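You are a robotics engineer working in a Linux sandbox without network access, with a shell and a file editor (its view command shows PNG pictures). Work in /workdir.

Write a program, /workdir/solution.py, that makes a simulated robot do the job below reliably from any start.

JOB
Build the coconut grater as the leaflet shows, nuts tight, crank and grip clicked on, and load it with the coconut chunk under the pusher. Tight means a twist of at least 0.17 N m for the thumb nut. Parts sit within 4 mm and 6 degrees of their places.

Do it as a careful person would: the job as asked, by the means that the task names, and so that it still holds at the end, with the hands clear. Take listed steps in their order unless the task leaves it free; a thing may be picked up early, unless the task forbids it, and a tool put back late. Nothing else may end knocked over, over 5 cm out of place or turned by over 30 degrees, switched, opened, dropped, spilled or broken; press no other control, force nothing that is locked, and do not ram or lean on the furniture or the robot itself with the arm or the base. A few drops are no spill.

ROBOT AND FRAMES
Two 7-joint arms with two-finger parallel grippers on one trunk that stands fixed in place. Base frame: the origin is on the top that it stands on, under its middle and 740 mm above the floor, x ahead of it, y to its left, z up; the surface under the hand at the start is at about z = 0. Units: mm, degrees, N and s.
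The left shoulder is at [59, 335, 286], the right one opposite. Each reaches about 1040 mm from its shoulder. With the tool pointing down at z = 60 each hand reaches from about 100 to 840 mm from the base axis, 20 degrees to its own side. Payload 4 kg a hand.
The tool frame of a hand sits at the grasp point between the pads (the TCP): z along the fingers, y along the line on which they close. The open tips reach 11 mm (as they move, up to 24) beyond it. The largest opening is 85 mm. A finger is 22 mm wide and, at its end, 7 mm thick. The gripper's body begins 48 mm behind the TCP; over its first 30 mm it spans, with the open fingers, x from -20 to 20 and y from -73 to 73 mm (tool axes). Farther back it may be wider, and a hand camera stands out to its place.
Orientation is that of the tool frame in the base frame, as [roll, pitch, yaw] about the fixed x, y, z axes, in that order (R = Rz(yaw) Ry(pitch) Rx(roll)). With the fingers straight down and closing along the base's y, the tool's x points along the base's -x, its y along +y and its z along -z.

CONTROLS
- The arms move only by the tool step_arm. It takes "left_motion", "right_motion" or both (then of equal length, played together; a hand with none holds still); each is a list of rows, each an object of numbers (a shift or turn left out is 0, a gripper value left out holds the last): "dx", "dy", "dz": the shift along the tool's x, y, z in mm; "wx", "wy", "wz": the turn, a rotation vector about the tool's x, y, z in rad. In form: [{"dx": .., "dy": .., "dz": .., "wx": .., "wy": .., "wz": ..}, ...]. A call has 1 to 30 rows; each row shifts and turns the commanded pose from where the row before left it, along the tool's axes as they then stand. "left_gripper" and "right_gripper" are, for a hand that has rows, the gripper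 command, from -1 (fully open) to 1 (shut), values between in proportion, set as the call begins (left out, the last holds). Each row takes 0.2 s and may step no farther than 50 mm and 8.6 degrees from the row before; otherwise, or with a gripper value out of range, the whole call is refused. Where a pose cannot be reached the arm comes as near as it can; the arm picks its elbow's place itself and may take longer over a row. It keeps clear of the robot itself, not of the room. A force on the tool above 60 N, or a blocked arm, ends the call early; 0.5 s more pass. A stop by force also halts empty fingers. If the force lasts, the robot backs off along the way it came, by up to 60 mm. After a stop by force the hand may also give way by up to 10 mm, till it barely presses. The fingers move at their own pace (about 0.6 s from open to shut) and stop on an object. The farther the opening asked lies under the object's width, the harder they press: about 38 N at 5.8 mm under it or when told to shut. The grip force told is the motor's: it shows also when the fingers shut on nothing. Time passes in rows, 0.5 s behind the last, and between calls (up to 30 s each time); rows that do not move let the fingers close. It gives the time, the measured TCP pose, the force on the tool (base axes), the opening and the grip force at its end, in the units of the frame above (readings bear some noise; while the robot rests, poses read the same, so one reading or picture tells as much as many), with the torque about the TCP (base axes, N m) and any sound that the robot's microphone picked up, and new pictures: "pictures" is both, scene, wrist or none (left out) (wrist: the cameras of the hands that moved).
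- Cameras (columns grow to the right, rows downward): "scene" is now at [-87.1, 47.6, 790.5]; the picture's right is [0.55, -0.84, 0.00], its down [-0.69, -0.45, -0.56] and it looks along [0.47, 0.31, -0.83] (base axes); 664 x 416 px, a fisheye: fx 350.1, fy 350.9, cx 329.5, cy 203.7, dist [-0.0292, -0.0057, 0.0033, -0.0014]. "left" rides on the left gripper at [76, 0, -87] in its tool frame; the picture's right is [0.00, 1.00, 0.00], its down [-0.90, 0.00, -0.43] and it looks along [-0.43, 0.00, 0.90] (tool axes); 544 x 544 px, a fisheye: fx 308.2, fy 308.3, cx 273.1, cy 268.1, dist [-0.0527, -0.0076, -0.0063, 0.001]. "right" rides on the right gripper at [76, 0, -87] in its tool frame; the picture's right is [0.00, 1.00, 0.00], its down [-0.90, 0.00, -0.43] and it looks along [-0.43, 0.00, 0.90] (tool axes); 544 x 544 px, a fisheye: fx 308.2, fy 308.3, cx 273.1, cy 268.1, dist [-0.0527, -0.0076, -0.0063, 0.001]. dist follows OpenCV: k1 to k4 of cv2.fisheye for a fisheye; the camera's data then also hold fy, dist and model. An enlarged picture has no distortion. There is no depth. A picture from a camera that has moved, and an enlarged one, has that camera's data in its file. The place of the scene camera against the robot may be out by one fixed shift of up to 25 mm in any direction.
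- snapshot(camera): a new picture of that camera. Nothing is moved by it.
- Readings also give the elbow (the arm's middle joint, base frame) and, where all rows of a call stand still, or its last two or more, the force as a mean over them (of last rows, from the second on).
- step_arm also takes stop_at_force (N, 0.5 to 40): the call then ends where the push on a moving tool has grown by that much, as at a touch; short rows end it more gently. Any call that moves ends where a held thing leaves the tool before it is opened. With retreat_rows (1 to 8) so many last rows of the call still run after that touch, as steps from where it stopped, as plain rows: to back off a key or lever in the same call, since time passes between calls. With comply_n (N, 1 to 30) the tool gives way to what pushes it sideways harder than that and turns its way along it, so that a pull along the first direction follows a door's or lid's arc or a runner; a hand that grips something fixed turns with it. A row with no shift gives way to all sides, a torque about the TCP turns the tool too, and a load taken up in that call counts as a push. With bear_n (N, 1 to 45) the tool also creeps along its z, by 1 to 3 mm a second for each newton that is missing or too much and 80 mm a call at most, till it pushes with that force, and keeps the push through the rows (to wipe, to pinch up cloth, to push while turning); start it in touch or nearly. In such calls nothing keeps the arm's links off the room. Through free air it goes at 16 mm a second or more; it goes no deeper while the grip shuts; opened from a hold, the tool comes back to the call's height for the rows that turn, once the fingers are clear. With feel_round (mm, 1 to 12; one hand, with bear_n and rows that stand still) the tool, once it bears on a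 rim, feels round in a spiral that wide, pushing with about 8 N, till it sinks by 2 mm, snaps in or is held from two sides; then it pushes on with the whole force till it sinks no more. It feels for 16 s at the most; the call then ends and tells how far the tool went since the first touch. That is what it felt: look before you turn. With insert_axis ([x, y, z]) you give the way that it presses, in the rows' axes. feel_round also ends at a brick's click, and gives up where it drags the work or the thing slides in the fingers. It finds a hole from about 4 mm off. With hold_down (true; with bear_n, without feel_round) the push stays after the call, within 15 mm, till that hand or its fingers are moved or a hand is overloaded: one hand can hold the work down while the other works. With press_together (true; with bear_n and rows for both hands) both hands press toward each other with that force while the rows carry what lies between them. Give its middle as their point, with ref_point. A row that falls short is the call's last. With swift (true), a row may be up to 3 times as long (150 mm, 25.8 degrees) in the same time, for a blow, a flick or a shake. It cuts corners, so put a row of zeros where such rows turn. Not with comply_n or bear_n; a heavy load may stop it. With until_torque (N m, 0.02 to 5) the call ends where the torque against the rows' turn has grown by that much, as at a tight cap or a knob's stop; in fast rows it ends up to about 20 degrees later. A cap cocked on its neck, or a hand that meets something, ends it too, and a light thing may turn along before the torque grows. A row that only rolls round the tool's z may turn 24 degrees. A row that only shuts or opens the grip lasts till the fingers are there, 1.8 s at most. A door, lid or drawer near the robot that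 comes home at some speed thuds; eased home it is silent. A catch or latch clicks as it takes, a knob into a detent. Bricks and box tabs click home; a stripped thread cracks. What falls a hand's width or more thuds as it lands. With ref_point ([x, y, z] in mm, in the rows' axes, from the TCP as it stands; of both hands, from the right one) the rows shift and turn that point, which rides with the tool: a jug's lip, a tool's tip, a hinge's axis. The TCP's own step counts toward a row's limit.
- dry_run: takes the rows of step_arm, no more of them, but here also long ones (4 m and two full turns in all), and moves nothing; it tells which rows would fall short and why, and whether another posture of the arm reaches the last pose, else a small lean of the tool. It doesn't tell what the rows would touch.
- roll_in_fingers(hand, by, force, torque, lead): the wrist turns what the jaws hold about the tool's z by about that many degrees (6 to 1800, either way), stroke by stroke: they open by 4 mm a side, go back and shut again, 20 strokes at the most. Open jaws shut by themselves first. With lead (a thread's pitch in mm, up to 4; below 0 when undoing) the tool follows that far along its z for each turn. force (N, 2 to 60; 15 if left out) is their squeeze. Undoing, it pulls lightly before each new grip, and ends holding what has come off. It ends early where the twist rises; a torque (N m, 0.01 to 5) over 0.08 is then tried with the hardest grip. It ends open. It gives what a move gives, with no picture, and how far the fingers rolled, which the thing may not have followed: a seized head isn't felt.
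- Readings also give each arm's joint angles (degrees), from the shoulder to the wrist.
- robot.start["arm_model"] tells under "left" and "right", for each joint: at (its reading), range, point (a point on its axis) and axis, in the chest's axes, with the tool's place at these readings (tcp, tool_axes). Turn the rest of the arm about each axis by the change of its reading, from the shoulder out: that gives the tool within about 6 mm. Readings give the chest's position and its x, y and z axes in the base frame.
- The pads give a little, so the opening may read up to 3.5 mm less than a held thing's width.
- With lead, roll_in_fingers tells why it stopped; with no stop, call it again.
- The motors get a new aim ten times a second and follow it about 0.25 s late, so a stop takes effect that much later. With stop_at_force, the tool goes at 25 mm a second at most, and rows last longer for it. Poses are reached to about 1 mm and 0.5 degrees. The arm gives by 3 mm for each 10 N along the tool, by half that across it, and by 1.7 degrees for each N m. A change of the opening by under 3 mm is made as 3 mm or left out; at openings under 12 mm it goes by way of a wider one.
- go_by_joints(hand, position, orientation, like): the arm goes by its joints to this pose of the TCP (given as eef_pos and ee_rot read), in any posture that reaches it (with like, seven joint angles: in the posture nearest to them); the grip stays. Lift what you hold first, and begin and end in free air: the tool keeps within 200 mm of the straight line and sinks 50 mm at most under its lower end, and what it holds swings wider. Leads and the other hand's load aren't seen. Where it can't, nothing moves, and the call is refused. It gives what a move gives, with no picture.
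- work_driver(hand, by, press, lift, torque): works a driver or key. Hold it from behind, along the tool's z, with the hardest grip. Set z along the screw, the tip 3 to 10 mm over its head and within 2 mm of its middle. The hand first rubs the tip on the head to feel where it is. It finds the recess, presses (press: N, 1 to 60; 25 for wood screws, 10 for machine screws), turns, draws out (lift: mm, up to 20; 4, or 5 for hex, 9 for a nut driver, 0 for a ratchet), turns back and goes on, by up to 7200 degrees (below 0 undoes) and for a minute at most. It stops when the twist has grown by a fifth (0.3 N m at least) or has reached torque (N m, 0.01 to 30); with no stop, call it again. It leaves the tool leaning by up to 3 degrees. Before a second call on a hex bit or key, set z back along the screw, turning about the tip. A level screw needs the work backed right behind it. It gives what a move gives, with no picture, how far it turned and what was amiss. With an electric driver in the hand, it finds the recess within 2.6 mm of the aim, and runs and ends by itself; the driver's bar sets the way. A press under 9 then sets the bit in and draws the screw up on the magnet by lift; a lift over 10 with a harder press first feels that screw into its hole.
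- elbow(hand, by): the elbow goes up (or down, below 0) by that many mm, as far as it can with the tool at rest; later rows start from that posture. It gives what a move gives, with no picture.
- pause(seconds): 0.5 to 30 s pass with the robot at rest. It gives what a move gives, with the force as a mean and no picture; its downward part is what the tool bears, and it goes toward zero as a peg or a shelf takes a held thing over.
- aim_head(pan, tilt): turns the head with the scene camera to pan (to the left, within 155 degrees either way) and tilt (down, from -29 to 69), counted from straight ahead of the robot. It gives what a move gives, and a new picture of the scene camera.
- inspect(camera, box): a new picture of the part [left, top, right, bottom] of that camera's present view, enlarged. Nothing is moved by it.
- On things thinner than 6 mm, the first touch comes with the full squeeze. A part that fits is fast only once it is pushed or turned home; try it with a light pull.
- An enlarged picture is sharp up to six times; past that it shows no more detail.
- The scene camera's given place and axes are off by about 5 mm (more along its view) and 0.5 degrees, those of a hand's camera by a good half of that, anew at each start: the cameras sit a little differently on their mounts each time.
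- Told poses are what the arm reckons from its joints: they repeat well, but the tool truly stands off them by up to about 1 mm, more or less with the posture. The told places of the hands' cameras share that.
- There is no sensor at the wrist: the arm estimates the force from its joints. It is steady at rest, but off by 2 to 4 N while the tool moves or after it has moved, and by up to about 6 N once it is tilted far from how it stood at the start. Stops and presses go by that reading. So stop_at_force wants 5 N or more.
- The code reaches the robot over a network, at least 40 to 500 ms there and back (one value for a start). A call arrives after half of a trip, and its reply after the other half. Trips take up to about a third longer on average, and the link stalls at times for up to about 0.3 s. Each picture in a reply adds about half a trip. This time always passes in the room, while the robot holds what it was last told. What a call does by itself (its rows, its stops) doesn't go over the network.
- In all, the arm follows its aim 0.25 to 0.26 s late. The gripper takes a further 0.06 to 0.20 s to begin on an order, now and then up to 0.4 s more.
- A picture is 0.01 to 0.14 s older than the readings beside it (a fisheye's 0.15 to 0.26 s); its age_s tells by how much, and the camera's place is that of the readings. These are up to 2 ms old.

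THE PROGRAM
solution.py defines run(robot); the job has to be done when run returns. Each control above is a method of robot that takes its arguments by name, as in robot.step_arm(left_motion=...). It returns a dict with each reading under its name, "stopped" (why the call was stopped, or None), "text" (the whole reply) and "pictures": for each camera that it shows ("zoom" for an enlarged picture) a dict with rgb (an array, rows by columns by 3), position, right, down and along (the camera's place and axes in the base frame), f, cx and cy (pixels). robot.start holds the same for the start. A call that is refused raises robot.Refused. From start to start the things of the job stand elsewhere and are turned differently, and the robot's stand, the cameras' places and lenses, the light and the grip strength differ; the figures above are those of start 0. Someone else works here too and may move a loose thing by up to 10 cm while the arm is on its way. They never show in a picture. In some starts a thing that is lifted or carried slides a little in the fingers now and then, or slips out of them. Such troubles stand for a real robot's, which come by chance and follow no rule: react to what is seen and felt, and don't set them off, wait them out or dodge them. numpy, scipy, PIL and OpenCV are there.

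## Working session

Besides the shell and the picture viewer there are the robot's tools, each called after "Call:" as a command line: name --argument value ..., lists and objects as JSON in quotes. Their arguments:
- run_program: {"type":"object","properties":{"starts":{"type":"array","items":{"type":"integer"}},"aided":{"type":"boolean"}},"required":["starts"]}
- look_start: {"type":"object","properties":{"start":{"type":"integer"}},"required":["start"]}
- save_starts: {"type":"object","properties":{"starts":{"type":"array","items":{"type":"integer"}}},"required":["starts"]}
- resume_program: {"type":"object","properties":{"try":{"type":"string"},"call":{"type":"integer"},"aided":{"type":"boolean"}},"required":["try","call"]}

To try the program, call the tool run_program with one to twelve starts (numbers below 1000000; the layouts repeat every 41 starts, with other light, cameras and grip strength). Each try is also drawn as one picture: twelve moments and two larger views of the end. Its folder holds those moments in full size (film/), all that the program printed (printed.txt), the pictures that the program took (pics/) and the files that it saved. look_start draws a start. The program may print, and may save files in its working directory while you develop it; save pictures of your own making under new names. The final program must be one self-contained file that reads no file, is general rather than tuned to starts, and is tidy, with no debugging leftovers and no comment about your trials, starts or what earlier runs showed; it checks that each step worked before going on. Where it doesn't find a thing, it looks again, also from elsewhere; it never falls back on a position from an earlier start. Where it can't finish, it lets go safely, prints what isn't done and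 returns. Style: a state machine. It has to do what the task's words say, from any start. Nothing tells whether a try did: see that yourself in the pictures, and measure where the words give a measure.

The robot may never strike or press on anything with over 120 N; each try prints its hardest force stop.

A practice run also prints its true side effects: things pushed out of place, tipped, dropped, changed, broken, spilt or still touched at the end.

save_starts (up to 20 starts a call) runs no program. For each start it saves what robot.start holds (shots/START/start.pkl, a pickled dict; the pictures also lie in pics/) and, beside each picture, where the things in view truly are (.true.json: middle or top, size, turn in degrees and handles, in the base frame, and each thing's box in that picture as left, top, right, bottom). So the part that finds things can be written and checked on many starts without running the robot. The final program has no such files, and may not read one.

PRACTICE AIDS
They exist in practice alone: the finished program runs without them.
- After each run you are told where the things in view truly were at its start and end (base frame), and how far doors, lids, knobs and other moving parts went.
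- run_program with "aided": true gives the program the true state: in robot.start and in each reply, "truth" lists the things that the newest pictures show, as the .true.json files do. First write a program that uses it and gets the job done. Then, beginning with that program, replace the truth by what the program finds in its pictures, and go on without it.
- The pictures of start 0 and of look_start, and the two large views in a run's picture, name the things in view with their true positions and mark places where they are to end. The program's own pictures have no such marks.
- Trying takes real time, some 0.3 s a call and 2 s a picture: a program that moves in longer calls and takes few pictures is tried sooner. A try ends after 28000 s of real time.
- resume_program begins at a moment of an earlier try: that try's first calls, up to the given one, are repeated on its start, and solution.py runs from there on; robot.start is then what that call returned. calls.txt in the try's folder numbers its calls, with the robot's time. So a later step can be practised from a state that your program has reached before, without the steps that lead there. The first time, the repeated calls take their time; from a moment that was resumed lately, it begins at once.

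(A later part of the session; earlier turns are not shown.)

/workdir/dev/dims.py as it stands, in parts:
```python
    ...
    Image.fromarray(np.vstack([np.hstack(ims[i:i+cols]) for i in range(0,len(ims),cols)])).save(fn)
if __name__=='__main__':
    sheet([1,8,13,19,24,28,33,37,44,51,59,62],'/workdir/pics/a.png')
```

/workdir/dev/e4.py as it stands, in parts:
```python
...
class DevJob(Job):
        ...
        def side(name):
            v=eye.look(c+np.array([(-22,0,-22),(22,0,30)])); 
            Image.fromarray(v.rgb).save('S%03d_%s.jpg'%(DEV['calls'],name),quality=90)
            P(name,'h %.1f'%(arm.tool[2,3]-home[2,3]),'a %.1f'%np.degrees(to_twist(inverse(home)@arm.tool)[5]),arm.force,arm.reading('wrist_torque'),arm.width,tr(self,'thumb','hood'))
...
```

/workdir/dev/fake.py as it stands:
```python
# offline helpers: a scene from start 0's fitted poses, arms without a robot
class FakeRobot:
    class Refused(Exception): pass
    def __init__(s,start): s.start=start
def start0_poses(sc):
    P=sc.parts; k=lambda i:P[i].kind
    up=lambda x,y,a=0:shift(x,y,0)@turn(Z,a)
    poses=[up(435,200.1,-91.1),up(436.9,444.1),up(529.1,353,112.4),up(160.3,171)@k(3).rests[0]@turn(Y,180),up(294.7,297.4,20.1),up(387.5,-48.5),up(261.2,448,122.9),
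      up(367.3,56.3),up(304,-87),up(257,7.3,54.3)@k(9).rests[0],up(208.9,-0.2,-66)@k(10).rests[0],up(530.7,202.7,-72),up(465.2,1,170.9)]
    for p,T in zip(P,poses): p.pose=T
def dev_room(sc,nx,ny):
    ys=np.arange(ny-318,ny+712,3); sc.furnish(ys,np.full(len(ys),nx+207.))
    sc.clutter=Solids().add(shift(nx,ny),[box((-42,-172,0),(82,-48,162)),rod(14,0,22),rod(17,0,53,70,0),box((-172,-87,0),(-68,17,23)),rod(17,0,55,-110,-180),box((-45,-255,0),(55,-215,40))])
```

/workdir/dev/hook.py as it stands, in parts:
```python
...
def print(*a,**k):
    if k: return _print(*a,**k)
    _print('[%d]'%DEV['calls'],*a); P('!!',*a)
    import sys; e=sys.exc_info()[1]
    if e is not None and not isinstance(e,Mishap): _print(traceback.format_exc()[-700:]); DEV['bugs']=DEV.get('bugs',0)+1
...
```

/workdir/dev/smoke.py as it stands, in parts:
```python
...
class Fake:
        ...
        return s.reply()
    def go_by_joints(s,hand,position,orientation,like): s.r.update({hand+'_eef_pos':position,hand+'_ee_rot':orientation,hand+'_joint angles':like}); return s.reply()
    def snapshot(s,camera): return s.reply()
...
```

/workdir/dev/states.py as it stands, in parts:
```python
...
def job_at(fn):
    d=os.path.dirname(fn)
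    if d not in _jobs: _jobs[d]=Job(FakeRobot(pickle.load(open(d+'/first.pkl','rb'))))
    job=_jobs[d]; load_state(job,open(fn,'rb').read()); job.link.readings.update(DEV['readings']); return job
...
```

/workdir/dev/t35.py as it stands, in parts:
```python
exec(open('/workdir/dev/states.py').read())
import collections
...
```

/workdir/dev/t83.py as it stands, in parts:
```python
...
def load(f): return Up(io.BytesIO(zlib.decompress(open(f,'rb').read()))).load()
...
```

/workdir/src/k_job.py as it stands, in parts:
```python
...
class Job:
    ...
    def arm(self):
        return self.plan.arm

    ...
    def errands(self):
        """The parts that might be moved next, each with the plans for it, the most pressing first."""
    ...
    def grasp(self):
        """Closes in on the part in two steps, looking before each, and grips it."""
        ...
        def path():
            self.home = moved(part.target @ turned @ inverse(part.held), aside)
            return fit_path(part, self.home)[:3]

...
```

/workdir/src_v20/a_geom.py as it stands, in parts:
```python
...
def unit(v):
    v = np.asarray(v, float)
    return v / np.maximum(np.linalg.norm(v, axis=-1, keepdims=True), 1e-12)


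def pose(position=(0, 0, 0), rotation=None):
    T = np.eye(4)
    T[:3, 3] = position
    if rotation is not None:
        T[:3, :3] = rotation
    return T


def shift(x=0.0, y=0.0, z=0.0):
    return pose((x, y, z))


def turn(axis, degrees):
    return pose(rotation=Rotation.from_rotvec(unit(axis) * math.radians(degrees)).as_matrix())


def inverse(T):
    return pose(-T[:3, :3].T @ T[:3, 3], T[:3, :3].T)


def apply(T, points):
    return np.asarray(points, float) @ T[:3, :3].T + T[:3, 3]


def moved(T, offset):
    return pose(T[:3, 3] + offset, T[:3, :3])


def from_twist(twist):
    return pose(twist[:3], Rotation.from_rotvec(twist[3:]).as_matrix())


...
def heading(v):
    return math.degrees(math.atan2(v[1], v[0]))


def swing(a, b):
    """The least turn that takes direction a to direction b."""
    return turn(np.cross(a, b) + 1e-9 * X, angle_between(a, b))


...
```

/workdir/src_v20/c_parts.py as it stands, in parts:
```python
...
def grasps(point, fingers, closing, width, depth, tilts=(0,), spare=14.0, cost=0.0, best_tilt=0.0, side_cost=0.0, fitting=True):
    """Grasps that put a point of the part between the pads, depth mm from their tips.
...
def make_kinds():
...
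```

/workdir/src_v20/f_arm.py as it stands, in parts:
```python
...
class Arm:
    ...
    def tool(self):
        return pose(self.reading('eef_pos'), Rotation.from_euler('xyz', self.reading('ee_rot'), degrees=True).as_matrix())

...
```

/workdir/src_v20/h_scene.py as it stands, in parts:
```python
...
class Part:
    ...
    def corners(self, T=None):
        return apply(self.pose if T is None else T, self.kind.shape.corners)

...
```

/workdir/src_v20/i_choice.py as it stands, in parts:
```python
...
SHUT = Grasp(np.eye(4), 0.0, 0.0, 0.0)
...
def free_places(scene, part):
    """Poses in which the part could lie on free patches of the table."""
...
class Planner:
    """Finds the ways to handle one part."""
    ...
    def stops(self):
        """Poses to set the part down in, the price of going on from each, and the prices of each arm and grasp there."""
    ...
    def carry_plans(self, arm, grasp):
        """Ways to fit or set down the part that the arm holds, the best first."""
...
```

```bash
cd /workdir && cat src/b_shapes.py | sed -n 1,154p; ls runs/067_start297/state* | tr '\n' ' ' | sed 's#runs/067_start297/##g'; echo; ls runs/068_start309/state* | tr '\n' ' ' | sed 's#runs/068_start309/##g'; ls dev | tr '\n' ' '; grep -l load_state dev/*.py | tail -3
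```

```text
# ----------------------------------------------------------------------------
# Shapes: triangle meshes with the edges that a camera can see.
# ----------------------------------------------------------------------------

@dataclass
class Piece:
    vertices: np.ndarray
    faces: np.ndarray
    lines: list = field(default_factory=list)

    def placed(self, T):
        lines = [(apply(T, a), apply(T, b), T[:3, :3] @ n) for a, b, n in self.lines]
        return Piece(apply(T, self.vertices), self.faces, lines)


def loft(rings):
    """A closed skin over rings of equally many points."""
    rings = np.array(rings, float)
    count, size = rings.shape[:2]
    i, j = np.mgrid[:count - 1, :size].reshape(2, -1)
    a, b = i * size + j, i * size + (j + 1) % size
    faces = np.concatenate([np.stack([a, b, b + size], 1), np.stack([a, b + size, a + size], 1)])
    vertices = rings.reshape(-1, 3)
    same = (np.linalg.norm(vertices[:, None] - vertices, axis=2) < 1e-6).argmax(1)
    faces = same[faces]
    faces = faces[(faces != np.roll(faces, 1, 1)).all(1)]
    return Piece(vertices, faces if np.linalg.det(vertices[faces]).sum() > 0 else faces[:, ::-1])


def lathe(profile, sides=32):
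    """Turns (radius, z) points about z; with four sides the radius is half the square's width."""
    t = (np.arange(sides) + 0.5) * 2 * np.pi / sides
    scale = math.sqrt(2) if sides == 4 else 1.0
    return loft([np.stack([r * scale * np.cos(t), r * scale * np.sin(t), np.full(sides, z)], 1)
                 for r, z in profile])


def block(low, high, rounding=0.0):
    middle, half = np.add(high, low) / 2, np.subtract(high, low) / 2
    if not rounding:
        cube = lathe([(0, -1), (1, -1), (1, 1), (0, 1)], 4)
        return Piece(middle + cube.vertices * half, cube.faces)
    ball = unit([(i, j, k) for i in range(5) for j in range(5) for k in range(5) if i + j + k == 4])
    signs = np.array([(i, j, k) for i in (-1, 1) for j in (-1, 1) for k in (-1, 1)])
    pattern = (signs[:, None] * (3 + ball)).reshape(-1, 3)
    hull = ConvexHull(pattern)
    faces = hull.simplices.copy()
    inward = np.linalg.det(pattern[faces]) < 0
    faces[inward] = faces[inward, ::-1]
    core = half - rounding
    lines = []
    for corner in signs:
        for axis in np.eye(3)[corner > 0]:
            normal = unit(corner * (1 - axis))
            lines.append((middle + corner * core + rounding * normal,
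                          middle + (corner - 2 * axis) * core + rounding * normal, normal))
    return Piece(middle + (signs[:, None] * (core + rounding * ball)).reshape(-1, 3), faces, lines)


def mark(centre, normal, radius):
    """A circle drawn on a surface: the rim of a hole."""
    T = pose(centre) @ swing(Z, normal)
    points = apply(T, [radius * level(a) for a in range(0, 361, 20)])
    lines = [(a, b, unit(normal)) for a, b in zip(points, points[1:])]
    return Piece(np.zeros((0, 3)), np.zeros((0, 3), int), lines)


def seam(radius, z):
    """A line drawn round a turned surface."""
    lines = [(radius * level(a) + z * Z, radius * level(a + 15) + z * Z, level(a + 7.5)) for a in range(0, 360, 15)]
    return Piece(np.zeros((0, 3)), np.zeros((0, 3), int), lines)


def unhidden(points, eye, triangles):
    """Tells which points no triangle hides from the eye."""
    seen = np.ones(len(points), bool)
    if not len(points) or not len(triangles):
        return seen
    a, b, c = (triangles - eye).transpose(1, 0, 2)
    volume = np.einsum('ij,ij->i', a, np.cross(b, c))
    a, b, c, volume = (v[volume < 0] for v in (a, b, c, volume))
    rays = points - eye
    rays = (rays * (1 - 0.6 / np.linalg.norm(rays, axis=1, keepdims=True))).astype(np.float32)
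    sides = [rays @ (np.cross(p, q) / volume[:, None]).T.astype(np.float32) for p, q in ((a, b), (b, c), (c, a))]
    inside = (sides[0] >= 0) & (sides[1] >= 0) & (sides[2] >= 0) & (sides[0] + sides[1] + sides[2] > 1)
    return ~inside.any(1)


class Shape:
    CREASE = math.cos(math.radians(32))

    def __init__(self, pieces):
        self.pieces = pieces
        ends, normals, marked = [], [], []
        for piece in pieces:
            v, f = piece.vertices, piece.faces
            face_normals = unit(np.cross(v[f[:, 1]] - v[f[:, 0]], v[f[:, 2]] - v[f[:, 0]]))
            sides = {}
            for face, n in zip(f.tolist(), face_normals):
                for k in range(3):
                    sides.setdefault(tuple(sorted((face[k], face[k - 1]))), []).append(n)
            for (i, j), n in sides.items():
                ends.append((v[i], v[j]))
                normals.append((n[0], n[-1]))
                marked.append(False)
            for a, b, n in piece.lines:
                ends.append((a, b))
                normals.append((n, n))
                marked.append(True)
        self.ends, self.normals, self.marked = np.array(ends), np.array(normals), np.array(marked)
        self.bend = np.einsum('ij,ij->i', self.normals[:, 0], self.normals[:, 1])
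        self.lengths = np.linalg.norm(self.ends[:, 1] - self.ends[:, 0], axis=1)
        self.triangles = np.concatenate([p.vertices[p.faces] for p in pieces])
        self.corners = np.unique(self.triangles.reshape(-1, 3).round(2), axis=0)
        self.low, self.high = self.corners.min(0), self.corners.max(0)
        self.middle = (self.low + self.high) / 2
        self.radius = np.linalg.norm(self.corners - self.middle, axis=1).max()
        self.focus = None

    def about(self, centre, radius):
        """The same shape, of which only the edges near a point are looked for."""
        twin = copy.copy(self)
        twin.middle, twin.focus = np.array(centre, float), radius
        return twin

    def skin(self, eye, count=400):
        """Points spread evenly over the surface that the eye sees."""
        a, b, c = self.triangles.transpose(1, 0, 2)
        run = np.cumsum(np.maximum((np.cross(b - a, c - a) * unit(eye - a)).sum(1), 0))
        faces = np.searchsorted(run, (np.arange(count) + 0.5) * run[-1] / count)
        shares = np.random.default_rng(0).dirichlet((1, 1, 1), count)
        points = np.einsum('ij,ijk->ik', shares, self.triangles[faces])
        return points[unhidden(points, eye, self.triangles)]

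    def outline(self, eye, count):
        """About count points on the edges seen from the eye: points, directions, on the silhouette."""
        facing = np.einsum('ikj,ij->ik', self.normals, unit(eye - self.ends.mean(1)))
        front = facing > 0
        silhouette = (front[:, 0] != front[:, 1]) & (self.bend < 0.9999)
        inner = front.all(1) & ((self.bend < self.CREASE) | (self.marked & (facing[:, 0] > 0.3)))
        edges = np.flatnonzero(silhouette | inner)
        run = np.cumsum(self.lengths[edges])
        count = count if self.focus is None else math.ceil(run[-1] * 30 / self.focus)
        along = (np.arange(count) + 0.5) * run[-1] / count
        k = np.searchsorted(run, along)
        edges = edges[k]
        t = (run[k] - along) / self.lengths[edges]
        a, b = self.ends[edges, 0], self.ends[edges, 1]
        points = a + t[:, None] * (b - a)
        seen = np.linalg.norm(points - self.middle, axis=1) < (self.focus or np.inf)
        seen[seen] = unhidden(points[seen], eye, self.triangles)
        return points[seen], unit(b - a)[seen], silhouette[edges][seen]


state_0058_CHOOSE.pkl state_0058_STUDY.pkl state_0060_CHOOSE.pkl state_0060_STUDY.pkl state_0062_CHOOSE.pkl state_0062_STUDY.pkl state_0066_CHOOSE.pkl state_0066_STUDY.pkl state_0069_CHOOSE.pkl state_0071_GRASP.pkl state_0075_RECOVER.pkl state_0077_CHOOSE.pkl state_0077_SEARCH.pkl state_0082_CHOOSE.pkl state_0084_GRASP.pkl state_0092_CARRY.pkl state_0094_ALIGN.pkl state_0097_INSERT.pkl state_0100_RELEASE.pkl state_0104_VERIFY.pkl state_0105_CHOOSE.pkl state_0106_GRASP.pkl state_0114_CARRY.pkl state_0116_ALIGN.pkl state_0119_INSERT.pkl state_0123_RELEASE.pkl state_0127_VERIFY.pkl state_0128_CHOOSE.pkl state_0129_GRASP.pkl state_0137_CARRY.pkl state_0141_ALIGN.pkl state_0144_INSERT.pkl state_0147_RELEASE.pkl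 state_0151_VERIFY.pkl state_0152_CHOOSE.pkl state_0154_GRASP.pkl state_0162_CARRY.pkl state_0164_ALIGN.pkl state_0170_INSERT.pkl state_0173_RELEASE.pkl state_0177_VERIFY.pkl state_0178_CHOOSE.pkl state_0181_GRASP.pkl state_0189_CARRY.pkl state_0193_ALIGN.pkl state_0196_INSERT.pkl state_0199_RELEASE.pkl state_0203_VERIFY.pkl state_0204_CHOOSE.pkl state_0209_GRASP.pkl state_0217_CARRY.pkl state_0229_CHOOSE.pkl state_0234_GRASP.pkl state_0242_CARRY.pkl state_0245_ALIGN.pkl state_0248_INSERT.pkl state_0251_RELEASE.pkl state_0255_VERIFY.pkl state_0256_CHOOSE.pkl state_0257_GRASP.pkl state_0265_CARRY.pkl state_0268_ALIGN.pkl state_0274_INSERT.pkl state_0276_SCREW.pkl state_0366_RELEASE.pkl state_0370_VERIFY.pkl state_0371_CHOOSE.pkl state_0374_GRASP.pkl state_0382_CARRY.pkl state_0385_ALIGN.pkl state_0391_INSERT.pkl state_0393_SCREW.pkl state_0483_RELEASE.pkl state_0487_VERIFY.pkl state_0488_CHOOSE.pkl state_0492_GRASP.pkl state_0500_CARRY.pkl state_0506_STEADY.pkl state_0514_ALIGN.pkl state_0519_INSERT.pkl state_0521_CLICK.pkl state_0529_RELEASE.pkl state_0536_VERIFY.pkl state_0537_CHOOSE.pkl state_0541_GRASP.pkl state_0549_CARRY.pkl state_0552_STEADY.pkl state_0560_ALIGN.pkl state_0565_INSERT.pkl state_0567_CLICK.pkl state_0573_RELEASE.pkl state_0580_VERIFY.pkl state_0581_CHOOSE.pkl state_0586_GRASP.pkl state_0594_CARRY.pkl state_0596_ALIGN.pkl state_0599_INSERT.pkl state_0601_RELEASE.pkl state_0605_VERIFY.pkl state_0606_CHOOSE.pkl state_0611_RECOVER.pkl state_0614_CHOOSE.pkl state_0615_GRASP.pkl state_0623_CARRY.pkl state_0625_ALIGN.pkl state_0628_INSERT.pkl state_0630_DONE.pkl state_0630_RECOVER.pkl 
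state_0072_CHOOSE.pkl state_0072_STUDY.pkl state_0075_CHOOSE.pkl state_0075_STUDY.pkl state_0077_CHOOSE.pkl state_0077_STUDY.pkl state_0079_CHOOSE.pkl state_0079_STUDY.pkl state_0083_CHOOSE.pkl state_0089_GRASP.pkl state_0097_CARRY.pkl state_0100_ALIGN.pkl state_0103_INSERT.pkl state_0106_RELEASE.pkl state_0110_VERIFY.pkl state_0111_CHOOSE.pkl state_0112_GRASP.pkl state_0120_CARRY.pkl state_0122_ALIGN.pkl state_0125_INSERT.pkl state_0129_RELEASE.pkl state_0133_VERIFY.pkl state_0134_CHOOSE.pkl state_0135_GRASP.pkl state_0143_CARRY.pkl state_0153_CHOOSE.pkl state_0158_GRASP.pkl state_0166_CARRY.pkl state_0176_CHOOSE.pkl state_0178_GRASP.pkl state_0186_CARRY.pkl state_0190_ALIGN.pkl state_0193_INSERT.pkl state_0196_RELEASE.pkl state_0200_VERIFY.pkl state_0201_CHOOSE.pkl state_0202_GRASP.pkl state_0210_RECOVER.pkl state_0212_CHOOSE.pkl state_0212_SEARCH.pkl state_0218_CHOOSE.pkl state_0218_STUDY.pkl state_0221_CHOOSE.pkl state_0224_GRASP.pkl state_0232_CARRY.pkl state_0243_CHOOSE.pkl state_0243_SEARCH.pkl state_0250_CHOOSE.pkl state_0250_STUDY.pkl state_0252_CHOOSE.pkl state_0255_GRASP.pkl state_0263_CARRY.pkl state_0266_ALIGN.pkl state_0272_INSERT.pkl state_0275_RELEASE.pkl state_0279_VERIFY.pkl state_0280_CHOOSE.pkl state_0281_GRASP.pkl state_0287_RECOVER.pkl state_0289_CHOOSE.pkl state_0289_SEARCH.pkl state_0297_CHOOSE.pkl state_0297_STUDY.pkl state_0300_CHOOSE.pkl state_0302_GRASP.pkl state_0310_CARRY.pkl state_0315_ALIGN.pkl state_0318_INSERT.pkl state_0320_RELEASE.pkl state_0324_VERIFY.pkl state_0325_CHOOSE.pkl state_0329_GRASP.pkl state_0337_CARRY.pkl state_0340_ALIGN.pkl state_0343_INSERT.pkl state_0346_RELEASE.pkl state_0350_VERIFY.pkl state_0351_CHOOSE.pkl state_0353_GRASP.pkl state_0361_CARRY.pkl state_0364_ALIGN.pkl state_0370_INSERT.pkl state_0372_SCREW.pkl state_0462_RELEASE.pkl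 state_0466_VERIFY.pkl state_0467_CHOOSE.pkl state_0469_GRASP.pkl state_0477_CARRY.pkl state_0480_ALIGN.pkl state_0486_INSERT.pkl state_0488_SCREW.pkl state_0578_RELEASE.pkl state_0582_VERIFY.pkl state_0583_CHOOSE.pkl state_0585_GRASP.pkl state_0593_CARRY.pkl state_0603_CHOOSE.pkl state_0607_GRASP.pkl state_0615_CARRY.pkl state_0618_STEADY.pkl state_0625_ALIGN.pkl state_0630_INSERT.pkl state_0632_CLICK.pkl state_0638_RELEASE.pkl state_0645_VERIFY.pkl state_0646_CHOOSE.pkl state_0650_GRASP.pkl state_0652_RECOVER.pkl state_0654_CHOOSE.pkl state_0654_SEARCH.pkl state_0659_CHOOSE.pkl state_0661_GRASP.pkl state_0669_CARRY.pkl state_0675_STEADY.pkl state_0682_ALIGN.pkl state_0687_INSERT.pkl state_0689_CLICK.pkl state_0695_RELEASE.pkl state_0702_VERIFY.pkl state_0703_CHOOSE.pkl state_0706_GRASP.pkl state_0714_RECOVER.pkl state_0716_CHOOSE.pkl state_0716_SEARCH.pkl state_0719_CHOOSE.pkl state_0719_STUDY.pkl state_0722_CHOOSE.pkl state_0723_GRASP.pkl state_0731_CARRY.pkl state_0742_CHOOSE.pkl state_0743_GRASP.pkl state_0751_CARRY.pkl state_0755_ALIGN.pkl state_0758_INSERT.pkl state_0760_RELEASE.pkl state_0764_VERIFY.pkl state_0768_CHOOSE.pkl state_0784_CHOOSE.pkl state_0786_GRASP.pkl state_0794_CARRY.pkl state_0796_ALIGN.pkl state_0799_INSERT.pkl state_0808_RELEASE.pkl state_0812_VERIFY.pkl state_0813_CHOOSE.pkl state_0813_FINISH.pkl state_0815_DONE.pkl base.py build.py ck.sh common.py crankviews.pkl dims.pkl dims.py dims2.pkl e1.py e10.py e11.py e12.py e13.py e14.py e15.py e16.py e17.py e2.py e20.py e21.py e22.py e23.py e24.py e25.py e26.py e27.py e28.py e29.py e3.py e30.py e31.py e32.py e33.py e34.py e35.py e36.py e4.py e5.py e6.py e7.py e8.py e9.py ed.py fake.py fit2.py fitdims.py fitfinger.py hook.py k_job_old.txt kin.py layouts.py lg.sh load.py load2.py meas.py models.py ortho.py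 sheet.py smoke.py solution_053.py solution_060.py solution_072.py solution_v19.py solution_v20.py states.py t1.py t10.py t11.py t12.py t13.py t14.py t15.py t16.py t17.py t18.py t19.py t2.py t20.py t21.py t22.py t23.py t24.py t25.py t26.py t27.py t28.py t3.py t30.py t31.py t32.py t33.py t34.py t35.py t36.py t37.py t38.py t39.py t4.py t40.py t41.py t42.py t43.py t44.py t45.py t46.py t47.py t48.py t5.py t50.py t51.py t52.py t53.py t54.py t55.py t56.py t57.py t58.py t59.py t6.py t60.py t61.py t62.py t63.py t64.py t65.py t66.py t67.py t68.py t69.py t7.py t70.py t71.py t72.py t73.py t74.py t75.py t76.py t77.py t78.py t79.py t8.py t80.py t81.py t82.py t83.py t9.py truth.py util.py dev/hook.py
dev/smoke.py
dev/states.py
```

```bash
cd /workdir && cat dev/states.py; cat > dev/t90.py <<'E'
exec(open('/workdir/dev/load.py').read())
def com(shape):
    t=shape.triangles; v=np.linalg.det(t); return (t.sum(1)/4*v[:,None]).sum(0)/v.sum()
def settle(shape,c,d):
    r=shape.corners[ConvexHull(shape.corners).vertices]-c; d=np.array(d,float)
    for step in np.geomspace(0.25,0.01,150):
        s=unit(r[(d@r.T).argmax(-1)]); g=s-(s*d).sum(-1,keepdims=True)*d; d=unit(d-step*g)
    return d
rng=np.random.default_rng(0); D=unit(rng.normal(size=(3000,3)))
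for n,k in make_kinds().items():
    c=com(k.shape); print(n,'com',c,'mid',k.shape.middle)
    E=settle(k.shape,c,D); turns=np.array(k.symmetries); taken=np.zeros(len(D),bool)
    for i,r in enumerate(k.rests):
        d=-r[2,:3]; ds=-(r@turns)[:,2,:3]; hit=(E@ds.T).max(1)>0.95; taken|=hit
        ang=np.degrees(np.arccos(np.clip((D@ds.T).max(1),-1,1)))
        print('   rest',i,d,'->',settle(k.shape,c,d[None])[0],'share %.2f'%hit.mean(),'margin %.0f'%ang[~hit].min())
    print('   other %.2f'%(~taken).mean(),np.unique(E[~taken].round(1),axis=0)[:6].tolist())
E
python3 dev/t90.py
```

```text
exec(open('/workdir/dev/load.py').read()); exec(open('/workdir/dev/fake.py').read())
import zlib,io,re
_h=open('/workdir/dev/hook.py').read()
DEV={}
exec(_h[_h.index('def fixed(job)'):_h.index('def wrap_states')])
_jobs={}
def job_at(fn):
    d=os.path.dirname(fn)
    if d not in _jobs: _jobs[d]=Job(FakeRobot(pickle.load(open(d+'/first.pkl','rb'))))
    job=_jobs[d]; load_state(job,open(fn,'rb').read()); job.link.readings.update(DEV['readings']); return job
_maps={}
def zmap(d):
    if d not in _maps:
        cs=[int(l.split()[0]) for l in open(d+'/calls.txt') if 'inspect' in l and 'refused' not in l.lower()]
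        ps=sorted(glob.glob(d+'/pics/*_zoom.json'),key=lambda f:int(os.path.basename(f).split('_')[0]))
        _maps[d]=dict(zip(cs[len(cs)-len(ps):],ps))
    return _maps[d]
def zoom(d,call,arm):
    f=zmap(d)[call]; j=json.load(open(f)); j['rgb']=np.array(Image.open(f[:-4]+'png').convert('RGB'))
    v=View(j,arm.mount); v.screens=apply(v.told@inverse(arm.camera),arm.screens()); return v
def zooms(d,lo,hi): return [c for c in range(lo,hi+1) if c in zmap(d)]
def call_of(fn): return int(os.path.basename(fn).split('_')[1])
base com [ 2.87 -0.    9.8 ] mid [ 0.  0. 23.]
   rest 0 [-0. -0. -1.] -> [ 0. -0. -1.] share 0.45 margin 84
   other 0.55 [[-1.0, 0.0, -0.0], [-0.3, -0.0, 1.0], [-0.2, 0.2, 1.0], [-0.2, 0.3, 0.9], [-0.1, -0.5, 0.8], [-0.1, -0.4, 0.9]]
bowl com [ 0.   -0.   18.32] mid [ 0.    0.   21.35]
   rest 0 [-0. -0. -1.] -> [ 0.  0. -1.] share 0.73 margin 103
   rest 1 [-0. -0.  1.] -> [0. 0. 1.] share 0.26 margin 60
   rest 2 [ 0.84 -0.   -0.55] -> [-0.  0. -1.] share 0.01 margin 0
   other 0.00 [[-0.6, -0.2, -0.8], [-0.6, 0.1, -0.8], [-0.1, -0.4, -0.9], [0.5, -0.5, -0.8], [0.5, 0.1, -0.9]]
post com [-0.   -0.   46.17] mid [ 0.   0.  50.5]
   rest 0 [-0. -0. -1.] -> [ 0.  0. -1.] share 0.02 margin 16
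   rest 1 [ 1. -0. -0.] -> [ 1. -0.  0.] share 0.50 margin 45
   rest 2 [-0.  1. -0.] -> [-0.  1.  0.] share 0.47 margin 45
   other 0.01 [[-0.7, -0.7, 0.0], [-0.6, -0.8, 0.0], [-0.4, 0.9, 0.0], [0.0, -0.0, 1.0], [0.5, -0.9, 0.0], [0.6, -0.8, 0.0]]
pin com [-0.   -0.    4.55] mid [  0.     0.   -15.65]
   rest 0 [-0. -1. -0.] -> [ 0.   -1.   -0.01] share 0.92 margin 61
   rest 1 [-0. -0.  1.] -> [0. 0. 1.] share 0.08 margin 30
   other 0.00 [[-0.8, -0.6, 0.0]]
cradle com [ 1.9  0.  28.1] mid [ 0.   0.  34.9]
   rest 0 [-0. -0. -1.] -> [-0. -0. -1.] share 0.09 margin 29
   rest 1 [ 1. -0. -0.] -> [ 1.  0. -0.] share 0.18 margin 22
   rest 2 [-1. -0. -0.] -> [-1.  0. -0.] share 0.16 margin 21
   rest 3 [-0.    0.65 -0.76] -> [-0.    0.65 -0.76] share 0.07 margin 8
   rest 4 [-0.   -0.65 -0.76] -> [-0.   -0.65 -0.76] share 0.06 margin 3
   rest 5 [ 0.61 -0.    0.79] -> [0.62 0.   0.79] share 0.09 margin 13
   rest 6 [-0.61 -0.    0.79] -> [-0.62 -0.01  0.79] share 0.09 margin 19
   rest 7 [ 0.84 -0.   -0.55] -> [ 0.84  0.   -0.54] share 0.13 margin 14
   rest 8 [-0.84 -0.   -0.55] -> [-0.84 -0.   -0.55] share 0.12 margin 14
   other 0.01 [[-0.2, -0.0, 1.0], [-0.0, -0.9, 0.3], [-0.0, 0.9, -0.4], [0.0, 0.9, 0.3], [-0.0, 1.0, -0.1], [0.2, -0.0, 1.0]]
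drum com [ 0.    0.   28.69] mid [ 0.    0.   46.25]
   rest 0 [-0. -0. -1.] -> [-0. -0. -1.] share 0.11 margin 41
   rest 1 [ 1. -0. -0.] -> [ 1.  0. -0.] share 0.89 margin 49
   other 0.00 [[0.0, -0.0, 1.0]]
hood com [ 1.77 -0.   27.12] mid [ 0.   0.  38.9]
   rest 0 [-0. -0. -1.] -> [-0. -0. -1.] share 0.20 margin 44
   rest 1 [-0. -0.  1.] -> [0. 0. 1.] share 0.05 margin 23
   rest 2 [ 1. -0. -0.] -> [1.   0.   0.01] share 0.32 margin 47
   rest 3 [-1. -0. -0.] -> [-1.    0.    0.01] share 0.29 margin 43
   rest 4 [ 0.99 -0.    0.16] -> [1. 0. 0.] share 0.32 margin 56
   rest 5 [-0.99 -0.    0.16] -> [-1. -0.  0.] share 0.29 margin 52
   rest 6 [-0.    0.84  0.54] -> [0.   0.84 0.54] share 0.07 margin 20
   rest 7 [-0.   -0.84  0.54] -> [ 0.   -0.84  0.54] share 0.07 margin 20
   other 0.00 []
nut com [-0.   -0.   14.63] mid [ 0.    0.   11.85]
   rest 0 [-0. -0. -1.] -> [-0. -0. -1.] share 0.05 margin 29
   rest 1 [-0. -0.  1.] -> [-0. -0.  1.] share 0.21 margin 54
   rest 2 [ 1. -0. -0.] -> [ 1. -0.  0.] share 0.37 margin 9
   rest 3 [ 0.95 -0.   -0.32] -> [ 0.95 -0.   -0.33] share 0.37 margin 11
   other 0.00 []
crank com [27.85 -0.    7.24] mid [33.05  0.   15.7 ]
   rest 0 [ 0.06 -1.   -0.  ] -> [ 0.06 -1.   -0.  ] share 0.31 margin 36
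   rest 1 [ 0.06  1.   -0.  ] -> [ 0.06  1.   -0.  ] share 0.28 margin 35
   rest 2 [-0. -0. -1.] -> [-0. -0. -1.] share 0.27 margin 54
   rest 3 [-0.17 -0.    0.98] -> [-0.17 -0.    0.98] share 0.11 margin 24
   other 0.03 [[-1.0, -0.0, -0.0], [-0.1, -0.7, 0.7], [-0.1, -0.3, 0.9], [-0.1, 0.3, 0.9], [-0.1, 0.4, 0.9], [-0.1, 0.6, 0.8]]
grip com [ 0.    0.   23.82] mid [ 0.    0.   22.55]
   rest 0 [-0.   -1.   -0.04] -> [ 0.   -1.   -0.03] share 0.93 margin 65
   rest 1 [-0. -0. -1.] -> [ 0.  0. -1.] share 0.03 margin 23
   rest 2 [-0. -0.  1.] -> [-0. -0.  1.] share 0.04 margin 21
   other 0.00 []
chunk com [-0.   -0.   11.77] mid [ 0.   0.  11.8]
   rest 0 [-0. -0. -1.] -> [ 0.  0. -1.] share 0.16 margin 45
   rest 1 [ 1. -0. -0.] -> [ 1. -0. -0.] share 0.67 margin 45
   rest 2 [-0. -0.  1.] -> [0. 0. 1.] share 0.18 margin 45
   other 0.00 [[0.8, 0.6, -0.0], [0.9, -0.4, -0.0]]
pusher com [-0.   -0.   28.02] mid [ 0.   0.  34.5]
   rest 0 [-0. -0. -1.] -> [ 0.  0. -1.] share 0.07 margin 30
   rest 1 [ 1. -0. -0.] -> [ 1.   -0.01  0.  ] share 0.92 margin 48
   rest 2 [-0. -0.  1.] -> [0. 0. 1.] share 0.01 margin 11
   other 0.00 [[-0.8, -0.6, 0.0], [0.0, -0.8, -0.6], [0.7, 0.7, 0.0]]
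```

```bash
cd /workdir && cat > dev/t91.py <<'E'
# regrasp simulator
exec(open('/workdir/dev/states.py').read())
def nm(p): return p.kind.label.split()[-1]
def true_com(kind):
    t=kind.shape.triangles; v=np.linalg.det(t); c=(t.sum(1)/4*v[:,None]).sum(0)/v.sum()
    return c+(0,0,11) if 'cradle' in kind.label else c
def sim_fall(kind,T,rng):
    c=true_com(kind); r=kind.shape.corners[ConvexHull(kind.shape.corners).vertices]-c; d0=-T[2,:3]; d=unit(d0+rng.normal(0,0.02+0.012*max(apply(T,kind.shape.corners)[:,2].min(),0),3))
    for step in np.geomspace(0.1,0.01,400):
        s=unit(r[(r@d).argmax()]); d=unit(d-step*(s-(s@d)*d))
    ds=np.concatenate([-(x@np.array(kind.symmetries))[:,2,:3] for x in kind.rests]); d=ds[(ds@d).argmax()]
    if d@d0>0.999: return moved(T,-apply(T,kind.shape.corners)[:,2].min()*Z)
    R=swing(T[:3,:3]@d,-Z)@pose(np.zeros(3),T[:3,:3]); R=moved(R,apply(T,c)-apply(R,c)); return moved(R,-apply(R,kind.shape.corners)[:,2].min()*Z)
def rest_of(p,T=None):
    T=p.pose if T is None else T
    return int(np.argmax([((r@np.array(p.kind.symmetries))[:,2,:3]@T[2,:3]).max() for r in p.kind.rests]))
def solve(job,part,rng,most=10,noise=1.0):
    sc,arms,link=job.scene,job.arms,job.link; out=[]; bias=rng.normal(0,1,6)*(0.7,0.3,0.7,0.01,0.035,0.01)*noise
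    for a in arms: link.readings[a.side+'_joint angles']=np.degrees(a.rest)
    for p in sc.parts: p.checked=True
    for n in range(most):
        part.mapped=True
        p,plans=next(((p,pl) for p,pl in job.errands() if pl),(None,None))
        if not plans: return out+['!!none']
        f=plans[0]
        if f.grasp is SHUT:
            p.pose=moved(p.pose,(f.path[2]-f.path[1])[:3,3]*0.8); p.moves+=1; out.append('[nudge]'); continue
        p.pose=p.pose@f.turned
        if hasattr(job,'sim_grasp'): job.sim_grasp(p)
        if hasattr(p,'lay'): p.lay=p.side
        p.held=from_twist(bias+rng.normal(0,1,6)*(0.3,0.1,0.3,0.005,0.015,0.005)*noise)@inverse(f.grasp.tool); link.readings[f.arm.side+'_joint angles']=np.degrees(f.last)
        p.pose=f.path[2]@p.held
        c=Planner(sc,p,arms).carry_plans(f.arm,replace(f.grasp,tool=inverse(p.held))); p.held=None; link.readings[f.arm.side+'_joint angles']=np.degrees(f.arm.rest)
        if not c: return out+['!!carry']
        gi=next((i for i,g in enumerate(p.kind.grasps) if g is f.grasp),-1)
        if c[0].spot is None: return out+['%s%d:%.0f'%(f.arm.side[0],gi,f.price)]
        spot=c[0].spot@c[0].turned; job.part,job.plan=p,replace(c[0],grasp=f.grasp)
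        if hasattr(p,'note_move'): p.note_move(f.arm,f.grasp,spot)
        else: p.moves+=1
        p.pose=sim_fall(p.kind,c[0].path[1]@inverse(c[0].grasp.tool),rng)
        tum=max(((r@np.array(p.kind.symmetries))[:,2,:3]@spot[2,:3]).max() for r in p.kind.rests)<0.9999
        out.append('[%s%s%d:%.0f/%.0f>%s>%d]'%('' if p is part else nm(p)+' ',f.arm.side[0],gi,f.price,c[0].price,'T' if tum else rest_of(p,spot),rest_of(p)))
    return out+['!!long']
if __name__=='__main__':
  rng=np.random.default_rng(0)
  for fn,c,cases in (('runs/067_start297/state_0371_CHOOSE.pkl',(81,-143),[(2,y) for y in (0,90,180,270)]+[(3,45)]),('runs/068_start309/state_0201_CHOOSE.pkl',(207,-37),[(1,0),(1,90),(2,45),(2,135)])):
    for k,yaw in cases:
        job=job_at(fn); part=job.scene.due; t=time.time()
        part.pose=shift(*c,0)@turn(Z,yaw)@part.kind.rests[k]; part.trace=part.middle
        print(nm(part),k,yaw,''.join(solve(job,part,rng,6)),'%.0fs'%(time.time()-t),flush=True)
    print(np.unique(apply_all if 0 else (free_places(job.scene,part)@np.append(part.kind.shape.middle,1))[:,:2].round(),axis=0))
E
time python3 dev/t91.py
```

```text
nut 2 0 [l13:21/19>3>3][r10:13/10>0>0]l0:3 8s
nut 2 90 [l17:23/19>3>3][r10:13/10>0>0]l0:3 8s
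nut 2 180 [r11:17/13>0>0]l0:3 4s
nut 2 270 [l13:22/18>3>3][r10:13/10>0>0]l0:3 8s
nut 3 45 [r7:12/12>0>0]l0:3 4s
[[  81. -144.]
 [ 153.  144.]
 [ 243.  396.]]
cradle 1 0 [l40:18/16>7>1][r41:18/17>7>1][l93:14/10>0>0]l0:2 56s
cradle 1 90 [r122:17/11>0>0]l0:2 19s
cradle 2 45 [l31:20/18>8>2][l120:14/11>0>0]r0:2 37s
cradle 2 135 [r121:19/11>0>0]r0:2 19s
[[  63.  144.]
 [  81. -144.]
 [ 207.  -18.]]
real	2m45.263s
user	2m40.285s
sys	0m2.062s
```

```bash
cd /workdir && cat > dev/t92.py <<'E'
__name__='x'; exec(open('/workdir/dev/t91.py').read())
job=job_at('runs/067_start297/state_0371_CHOOSE.pkl'); sc,arms=job.scene,job.arms; part=sc.due
for a in arms: job.link.readings[a.side+'_joint angles']=np.degrees(a.rest)
print([(i,g.tool[:3,2].round(2).tolist(),g.tool[:3,0].round(2).tolist()) for i,g in enumerate(part.kind.grasps)])
pl=Planner(sc,part,arms); places,onward,there=pl.stops()
for P,o,k in zip(places,onward,range(99)): print(k,apply(P,part.kind.shape.middle).round(),rest_of(part,P),'%.0f'%heading(P[:3,2]),'%.1f'%o, {'lr'[a]+str(g):round(there[a,k,g],1) for a in (0,1) for g in range(there.shape[2]) if there[a,k,g]<25} if k<12 or rest_of(part,P)==0 else '')
g=part.kind.grasps[10]
for dz in (-2,0,2):
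  for ry in (-8,-4,0,4,8):
    held=shift(0,0,dz)@shift(0,0,15)@turn(Y,ry)@shift(0,0,-15)@inverse(g.tool); part.held=held
    c=Planner(sc,part,arms).carry_plans(arms[1],replace(g,tool=inverse(held)))
    print(dz,ry,[(rest_of(part,p.spot),round(p.price)) for p in c[:4]])
E
time python3 dev/t92.py
```

```text
Traceback (most recent call last):
  File "/workdir/dev/t92.py", line 1, in <module>
    __name__='x'; exec(open('/workdir/dev/t91.py').read())
                  ~~~~^^^^^^^^^^^^^^^^^^^^^^^^^^^^^^^^^^^^
  File "<string>", line 2, in <module>
  File "<string>", line 1, in <module>
  File "<string>", line 2, in <module>
  File "/workdir/src/h_scene.py", line 12, in <module>
    @dataclass(eq=False)
     ~~~~~~~~~^^^^^^^^^^
AttributeError: 'NoneType' object has no attribute '__dict__'. Did you mean: '__dir__'?

real	0m0.566s
user	0m0.610s
sys	0m0.090s
```

```bash
cd /workdir && sed -i "s/^if __name__=='__main__':/if sys.argv[0].endswith('t91.py'):/" dev/t91.py && sed -i "s/^__name__='x'; //" dev/t92.py && time python3 dev/t92.py
```

```text
[(0, [0.0, 0.0, -1.0], [-0.0, 1.0, 0.0]), (1, [0.0, 0.0, 1.0], [0.0, -1.0, 0.0]), (2, [0.0, -0.38, 0.92], [0.0, -0.92, -0.38]), (3, [0.0, -0.71, 0.71], [0.0, -0.71, -0.71]), (4, [0.0, -0.92, 0.38], [0.0, -0.38, -0.92]), (5, [0.0, -1.0, 0.0], [0.0, -0.0, -1.0]), (6, [0.0, -0.92, -0.38], [0.0, 0.38, -0.92]), (7, [0.0, -0.71, -0.71], [0.0, 0.71, -0.71]), (8, [0.0, -0.38, -0.92], [0.0, 0.92, -0.38]), (9, [0.0, -0.0, -1.0], [0.0, 1.0, -0.0]), (10, [0.0, 0.38, -0.92], [0.0, 0.92, 0.38]), (11, [0.0, 0.71, -0.71], [-0.0, 0.71, 0.71]), (12, [0.0, 0.92, -0.38], [-0.0, 0.38, 0.92]), (13, [0.0, 1.0, -0.0], [-0.0, 0.0, 1.0]), (14, [0.0, 0.92, 0.38], [0.0, -0.38, 0.92]), (15, [0.0, 0.71, 0.71], [0.0, -0.71, 0.71]), (16, [0.0, 0.38, 0.92], [0.0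, -0.92, 0.38]), (17, [0.0, 1.0, 0.0], [-1.0, 0.0, 0.0]), (18, [0.0, 1.0, 0.0], [1.0, -0.0, -0.0]), (19, [0.0, -0.71, 0.71], [0.0, -0.71, -0.71]), (20, [0.0, -0.71, 0.71], [0.0, 0.71, 0.71])]
0 [153. 144.  12.] 0 0 14.7 {'l7': np.float64(2.2), 'l8': np.float64(0.9), 'l10': np.float64(1.1), 'l11': np.float64(3.7), 'l12': np.float64(13.4), 'r0': np.float64(0.4), 'r7': np.float64(3.6), 'r8': np.float64(0.8), 'r9': np.float64(0.9), 'r10': np.float64(0.8), 'r11': np.float64(3.6)}
1 [153. 144.  12.] 1 -90 inf {'l19': np.float64(3.9), 'l20': np.float64(2.4), 'r1': np.float64(0.9), 'r19': np.float64(3.8), 'r20': np.float64(3.8)}
2 [153. 144.  12.] 2 -0 21.0 {'l6': np.float64(1.1), 'l7': np.float64(5.8), 'l11': np.float64(5.5), 'l12': np.float64(1.1), 'l17': np.float64(3.3), 'l18': np.float64(1.9), 'r4': np.float64(3.1), 'r5': np.float64(0.9), 'r6': np.float64(0.8), 'r7': np.float64(5.7), 'r11': np.float64(5.7), 'r12': np.float64(0.8), 'r13': np.float64(0.9), 'r14': np.float64(3.3), 'r17': np.float64(1.9), 'r18': np.float64(3.6)}
3 [153. 144.  12.] 2 45 21.1 {'l17': np.float64(3.9), 'r5': np.float64(0.9), 'r6': np.float64(1.0), 'r12': np.float64(0.9), 'r13': np.float64(0.9), 'r17': np.float64(1.9), 'r18': np.float64(1.9)}
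4 [153. 144.  12.] 2 90 inf {'l3': np.float64(2.3), 'l4': np.float64(0.9), 'l14': np.float64(3.3), 'l15': np.float64(5.7), 'l17': np.float64(2.1), 'l18': np.float64(1.7), 'l19': np.float64(5.0), 'l20': np.float64(9.3), 'r4': np.float64(2.3), 'r5': np.float64(2.6), 'r13': np.float64(0.9), 'r14': np.float64(2.3), 'r17': np.float64(1.8), 'r18': np.float64(1.8)}
5 [153. 144.  12.] 2 135 inf {'l14': np.float64(1.9), 'l17': np.float64(9.6), 'r5': np.float64(0.9), 'r13': np.float64(0.9), 'r14': np.float64(1.0), 'r17': np.float64(1.9), 'r18': np.float64(1.9)}
6 [153. 144.  12.] 2 180 23.6 {'l3': np.float64(3.4), 'l4': np.float64(1.4), 'l14': np.float64(1.4), 'l15': np.float64(3.6), 'l17': np.float64(1.9), 'l18': np.float64(3.3), 'l19': np.float64(6.5), 'l20': np.float64(6.8), 'r3': np.float64(3.5), 'r4': np.float64(0.8), 'r5': np.float64(0.9), 'r6': np.float64(3.7), 'r12': np.float64(3.4), 'r13': np.float64(0.9), 'r14': np.float64(0.8), 'r15': np.float64(3.5), 'r17': np.float64(3.6), 'r18': np.float64(1.9), 'r19': np.float64(6.7), 'r20': np.float64(6.7)}
7 [153. 144.  12.] 2 -135 inf {'l18': np.float64(3.9), 'r4': np.float64(0.9), 'r5': np.float64(0.9), 'r13': np.float64(0.9), 'r14': np.float64(0.9), 'r17': np.float64(1.9), 'r18': np.float64(1.9)}
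8 [153. 144.  12.] 2 -90 22.5 {'l6': np.float64(2.8), 'l7': np.float64(8.4), 'l11': np.float64(4.1), 'l12': np.float64(0.9), 'l17': np.float64(1.7), 'l18': np.float64(2.1), 'r5': np.float64(0.9), 'r6': np.float64(2.3), 'r12': np.float64(2.3), 'r13': np.float64(2.5), 'r17': np.float64(1.8), 'r18': np.float64(1.8)}
9 [153. 144.  12.] 2 -45 inf {'l6': np.float64(1.7), 'l18': np.float64(9.6), 'r5': np.float64(0.9), 'r6': np.float64(1.0), 'r13': np.float64(0.9), 'r17': np.float64(1.9), 'r18': np.float64(1.9)}
10 [153. 144.  11.] 3 -0 16.9 {'l7': np.float64(0.9), 'l8': np.float64(7.3), 'l10': np.float64(10.9), 'l11': np.float64(0.7), 'r5': np.float64(2.6), 'r6': np.float64(0.9), 'r7': np.float64(0.8), 'r8': np.float64(7.2), 'r10': np.float64(11.1), 'r11': np.float64(0.8), 'r12': np.float64(0.9), 'r13': np.float64(2.6), 'r17': np.float64(4.3), 'r18': np.float64(3.7)}
11 [153. 144.  11.] 3 45 17.2 {'l8': np.float64(3.9), 'r6': np.float64(0.9), 'r7': np.float64(1.1), 'r11': np.float64(0.9), 'r12': np.float64(0.9)}
12 [153. 144.  11.] 3 90 21.2 
13 [153. 144.  11.] 3 135 21.2 
14 [153. 144.  11.] 3 180 20.4 
15 [153. 144.  11.] 3 -135 21.2 
16 [153. 144.  11.] 3 -90 18.7 
17 [153. 144.  11.] 3 -45 17.4 
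18 [  81. -144.   12.] 0 0 7.0 {'l0': np.float64(0.9), 'l8': np.float64(2.4), 'l9': np.float64(1.4), 'l10': np.float64(0.9), 'r7': np.float64(3.2), 'r8': np.float64(0.9), 'r10': np.float64(1.6), 'r11': np.float64(5.5), 'r12': np.float64(7.3)}
19 [  81. -144.   12.] 1 -90 inf 
20 [  81. -144.   12.] 2 -0 inf 
21 [  81. -144.   12.] 2 45 20.8 
22 [  81. -144.   12.] 2 90 inf 
23 [  81. -144.   12.] 2 135 inf 
24 [  81. -144.   12.] 2 180 21.4 
25 [  81. -144.   12.] 2 -135 inf 
26 [  81. -144.   12.] 2 -90 inf 
27 [  81. -144.   12.] 2 -45 inf 
28 [  81. -144.   11.] 3 -0 inf 
29 [  81. -144.   11.] 3 45 17.3 
30 [  81. -144.   11.] 3 90 inf 
31 [  81. -144.   11.] 3 135 inf 
32 [  81. -144.   11.] 3 180 17.1 
33 [  81. -144.   11.] 3 -135 inf 
34 [  81. -144.   11.] 3 -90 inf 
35 [  81. -144.   11.] 3 -45 inf 
36 [243. 396.  12.] 0 0 14.7 {'l7': np.float64(0.5), 'l8': np.float64(0.5), 'l10': np.float64(1.4), 'l11': np.float64(1.1), 'r8': np.float64(0.8), 'r10': np.float64(0.8), 'r11': np.float64(1.7)}
37 [243. 396.  12.] 1 -90 inf 
38 [243. 396.  12.] 2 -0 inf 
39 [243. 396.  12.] 2 45 inf 
40 [243. 396.  12.] 2 90 inf 
41 [243. 396.  12.] 2 135 inf 
42 [243. 396.  12.] 2 180 inf 
43 [243. 396.  12.] 2 -135 inf 
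44 [243. 396.  12.] 2 -90 17.8 
45 [243. 396.  12.] 2 -45 21.2 
46 [243. 396.  11.] 3 -0 16.6 
47 [243. 396.  11.] 3 45 inf 
48 [243. 396.  11.] 3 90 inf 
49 [243. 396.  11.] 3 135 inf 
50 [243. 396.  11.] 3 180 inf 
51 [243. 396.  11.] 3 -135 inf 
52 [243. 396.  11.] 3 -90 16.2 
53 [243. 396.  11.] 3 -45 17.1 
-2 -8 [(0, 9), (0, 10), (0, 10), (0, 10)]
-2 -4 [(0, 9), (0, 10), (0, 10), (0, 11)]
-2 0 [(0, 10), (0, 10), (0, 10), (0, 11)]
-2 4 [(0, 10), (0, 11), (0, 16), (0, 16)]
-2 8 [(0, 12), (0, 14), (0, 16), (0, 16)]
0 -8 [(0, 9), (0, 10), (0, 10), (0, 10)]
0 -4 [(0, 9), (0, 10), (0, 10), (0, 11)]
0 0 [(0, 9), (0, 10), (0, 10), (0, 11)]
0 4 [(0, 10), (0, 11), (0, 16), (0, 16)]
0 8 [(0, 12), (0, 14), (0, 16), (0, 16)]
2 -8 [(0, 9), (0, 10), (0, 10), (0, 10)]
2 -4 [(0, 9), (0, 10), (0, 10), (0, 11)]
2 0 [(0, 9), (0, 10), (0, 10), (0, 11)]
2 4 [(0, 10), (0, 11), (0, 16), (0, 16)]
2 8 [(0, 10), (0, 12), (0, 16), (0, 16)]
real	0m34.915s
user	0m33.712s
sys	0m0.469s
```

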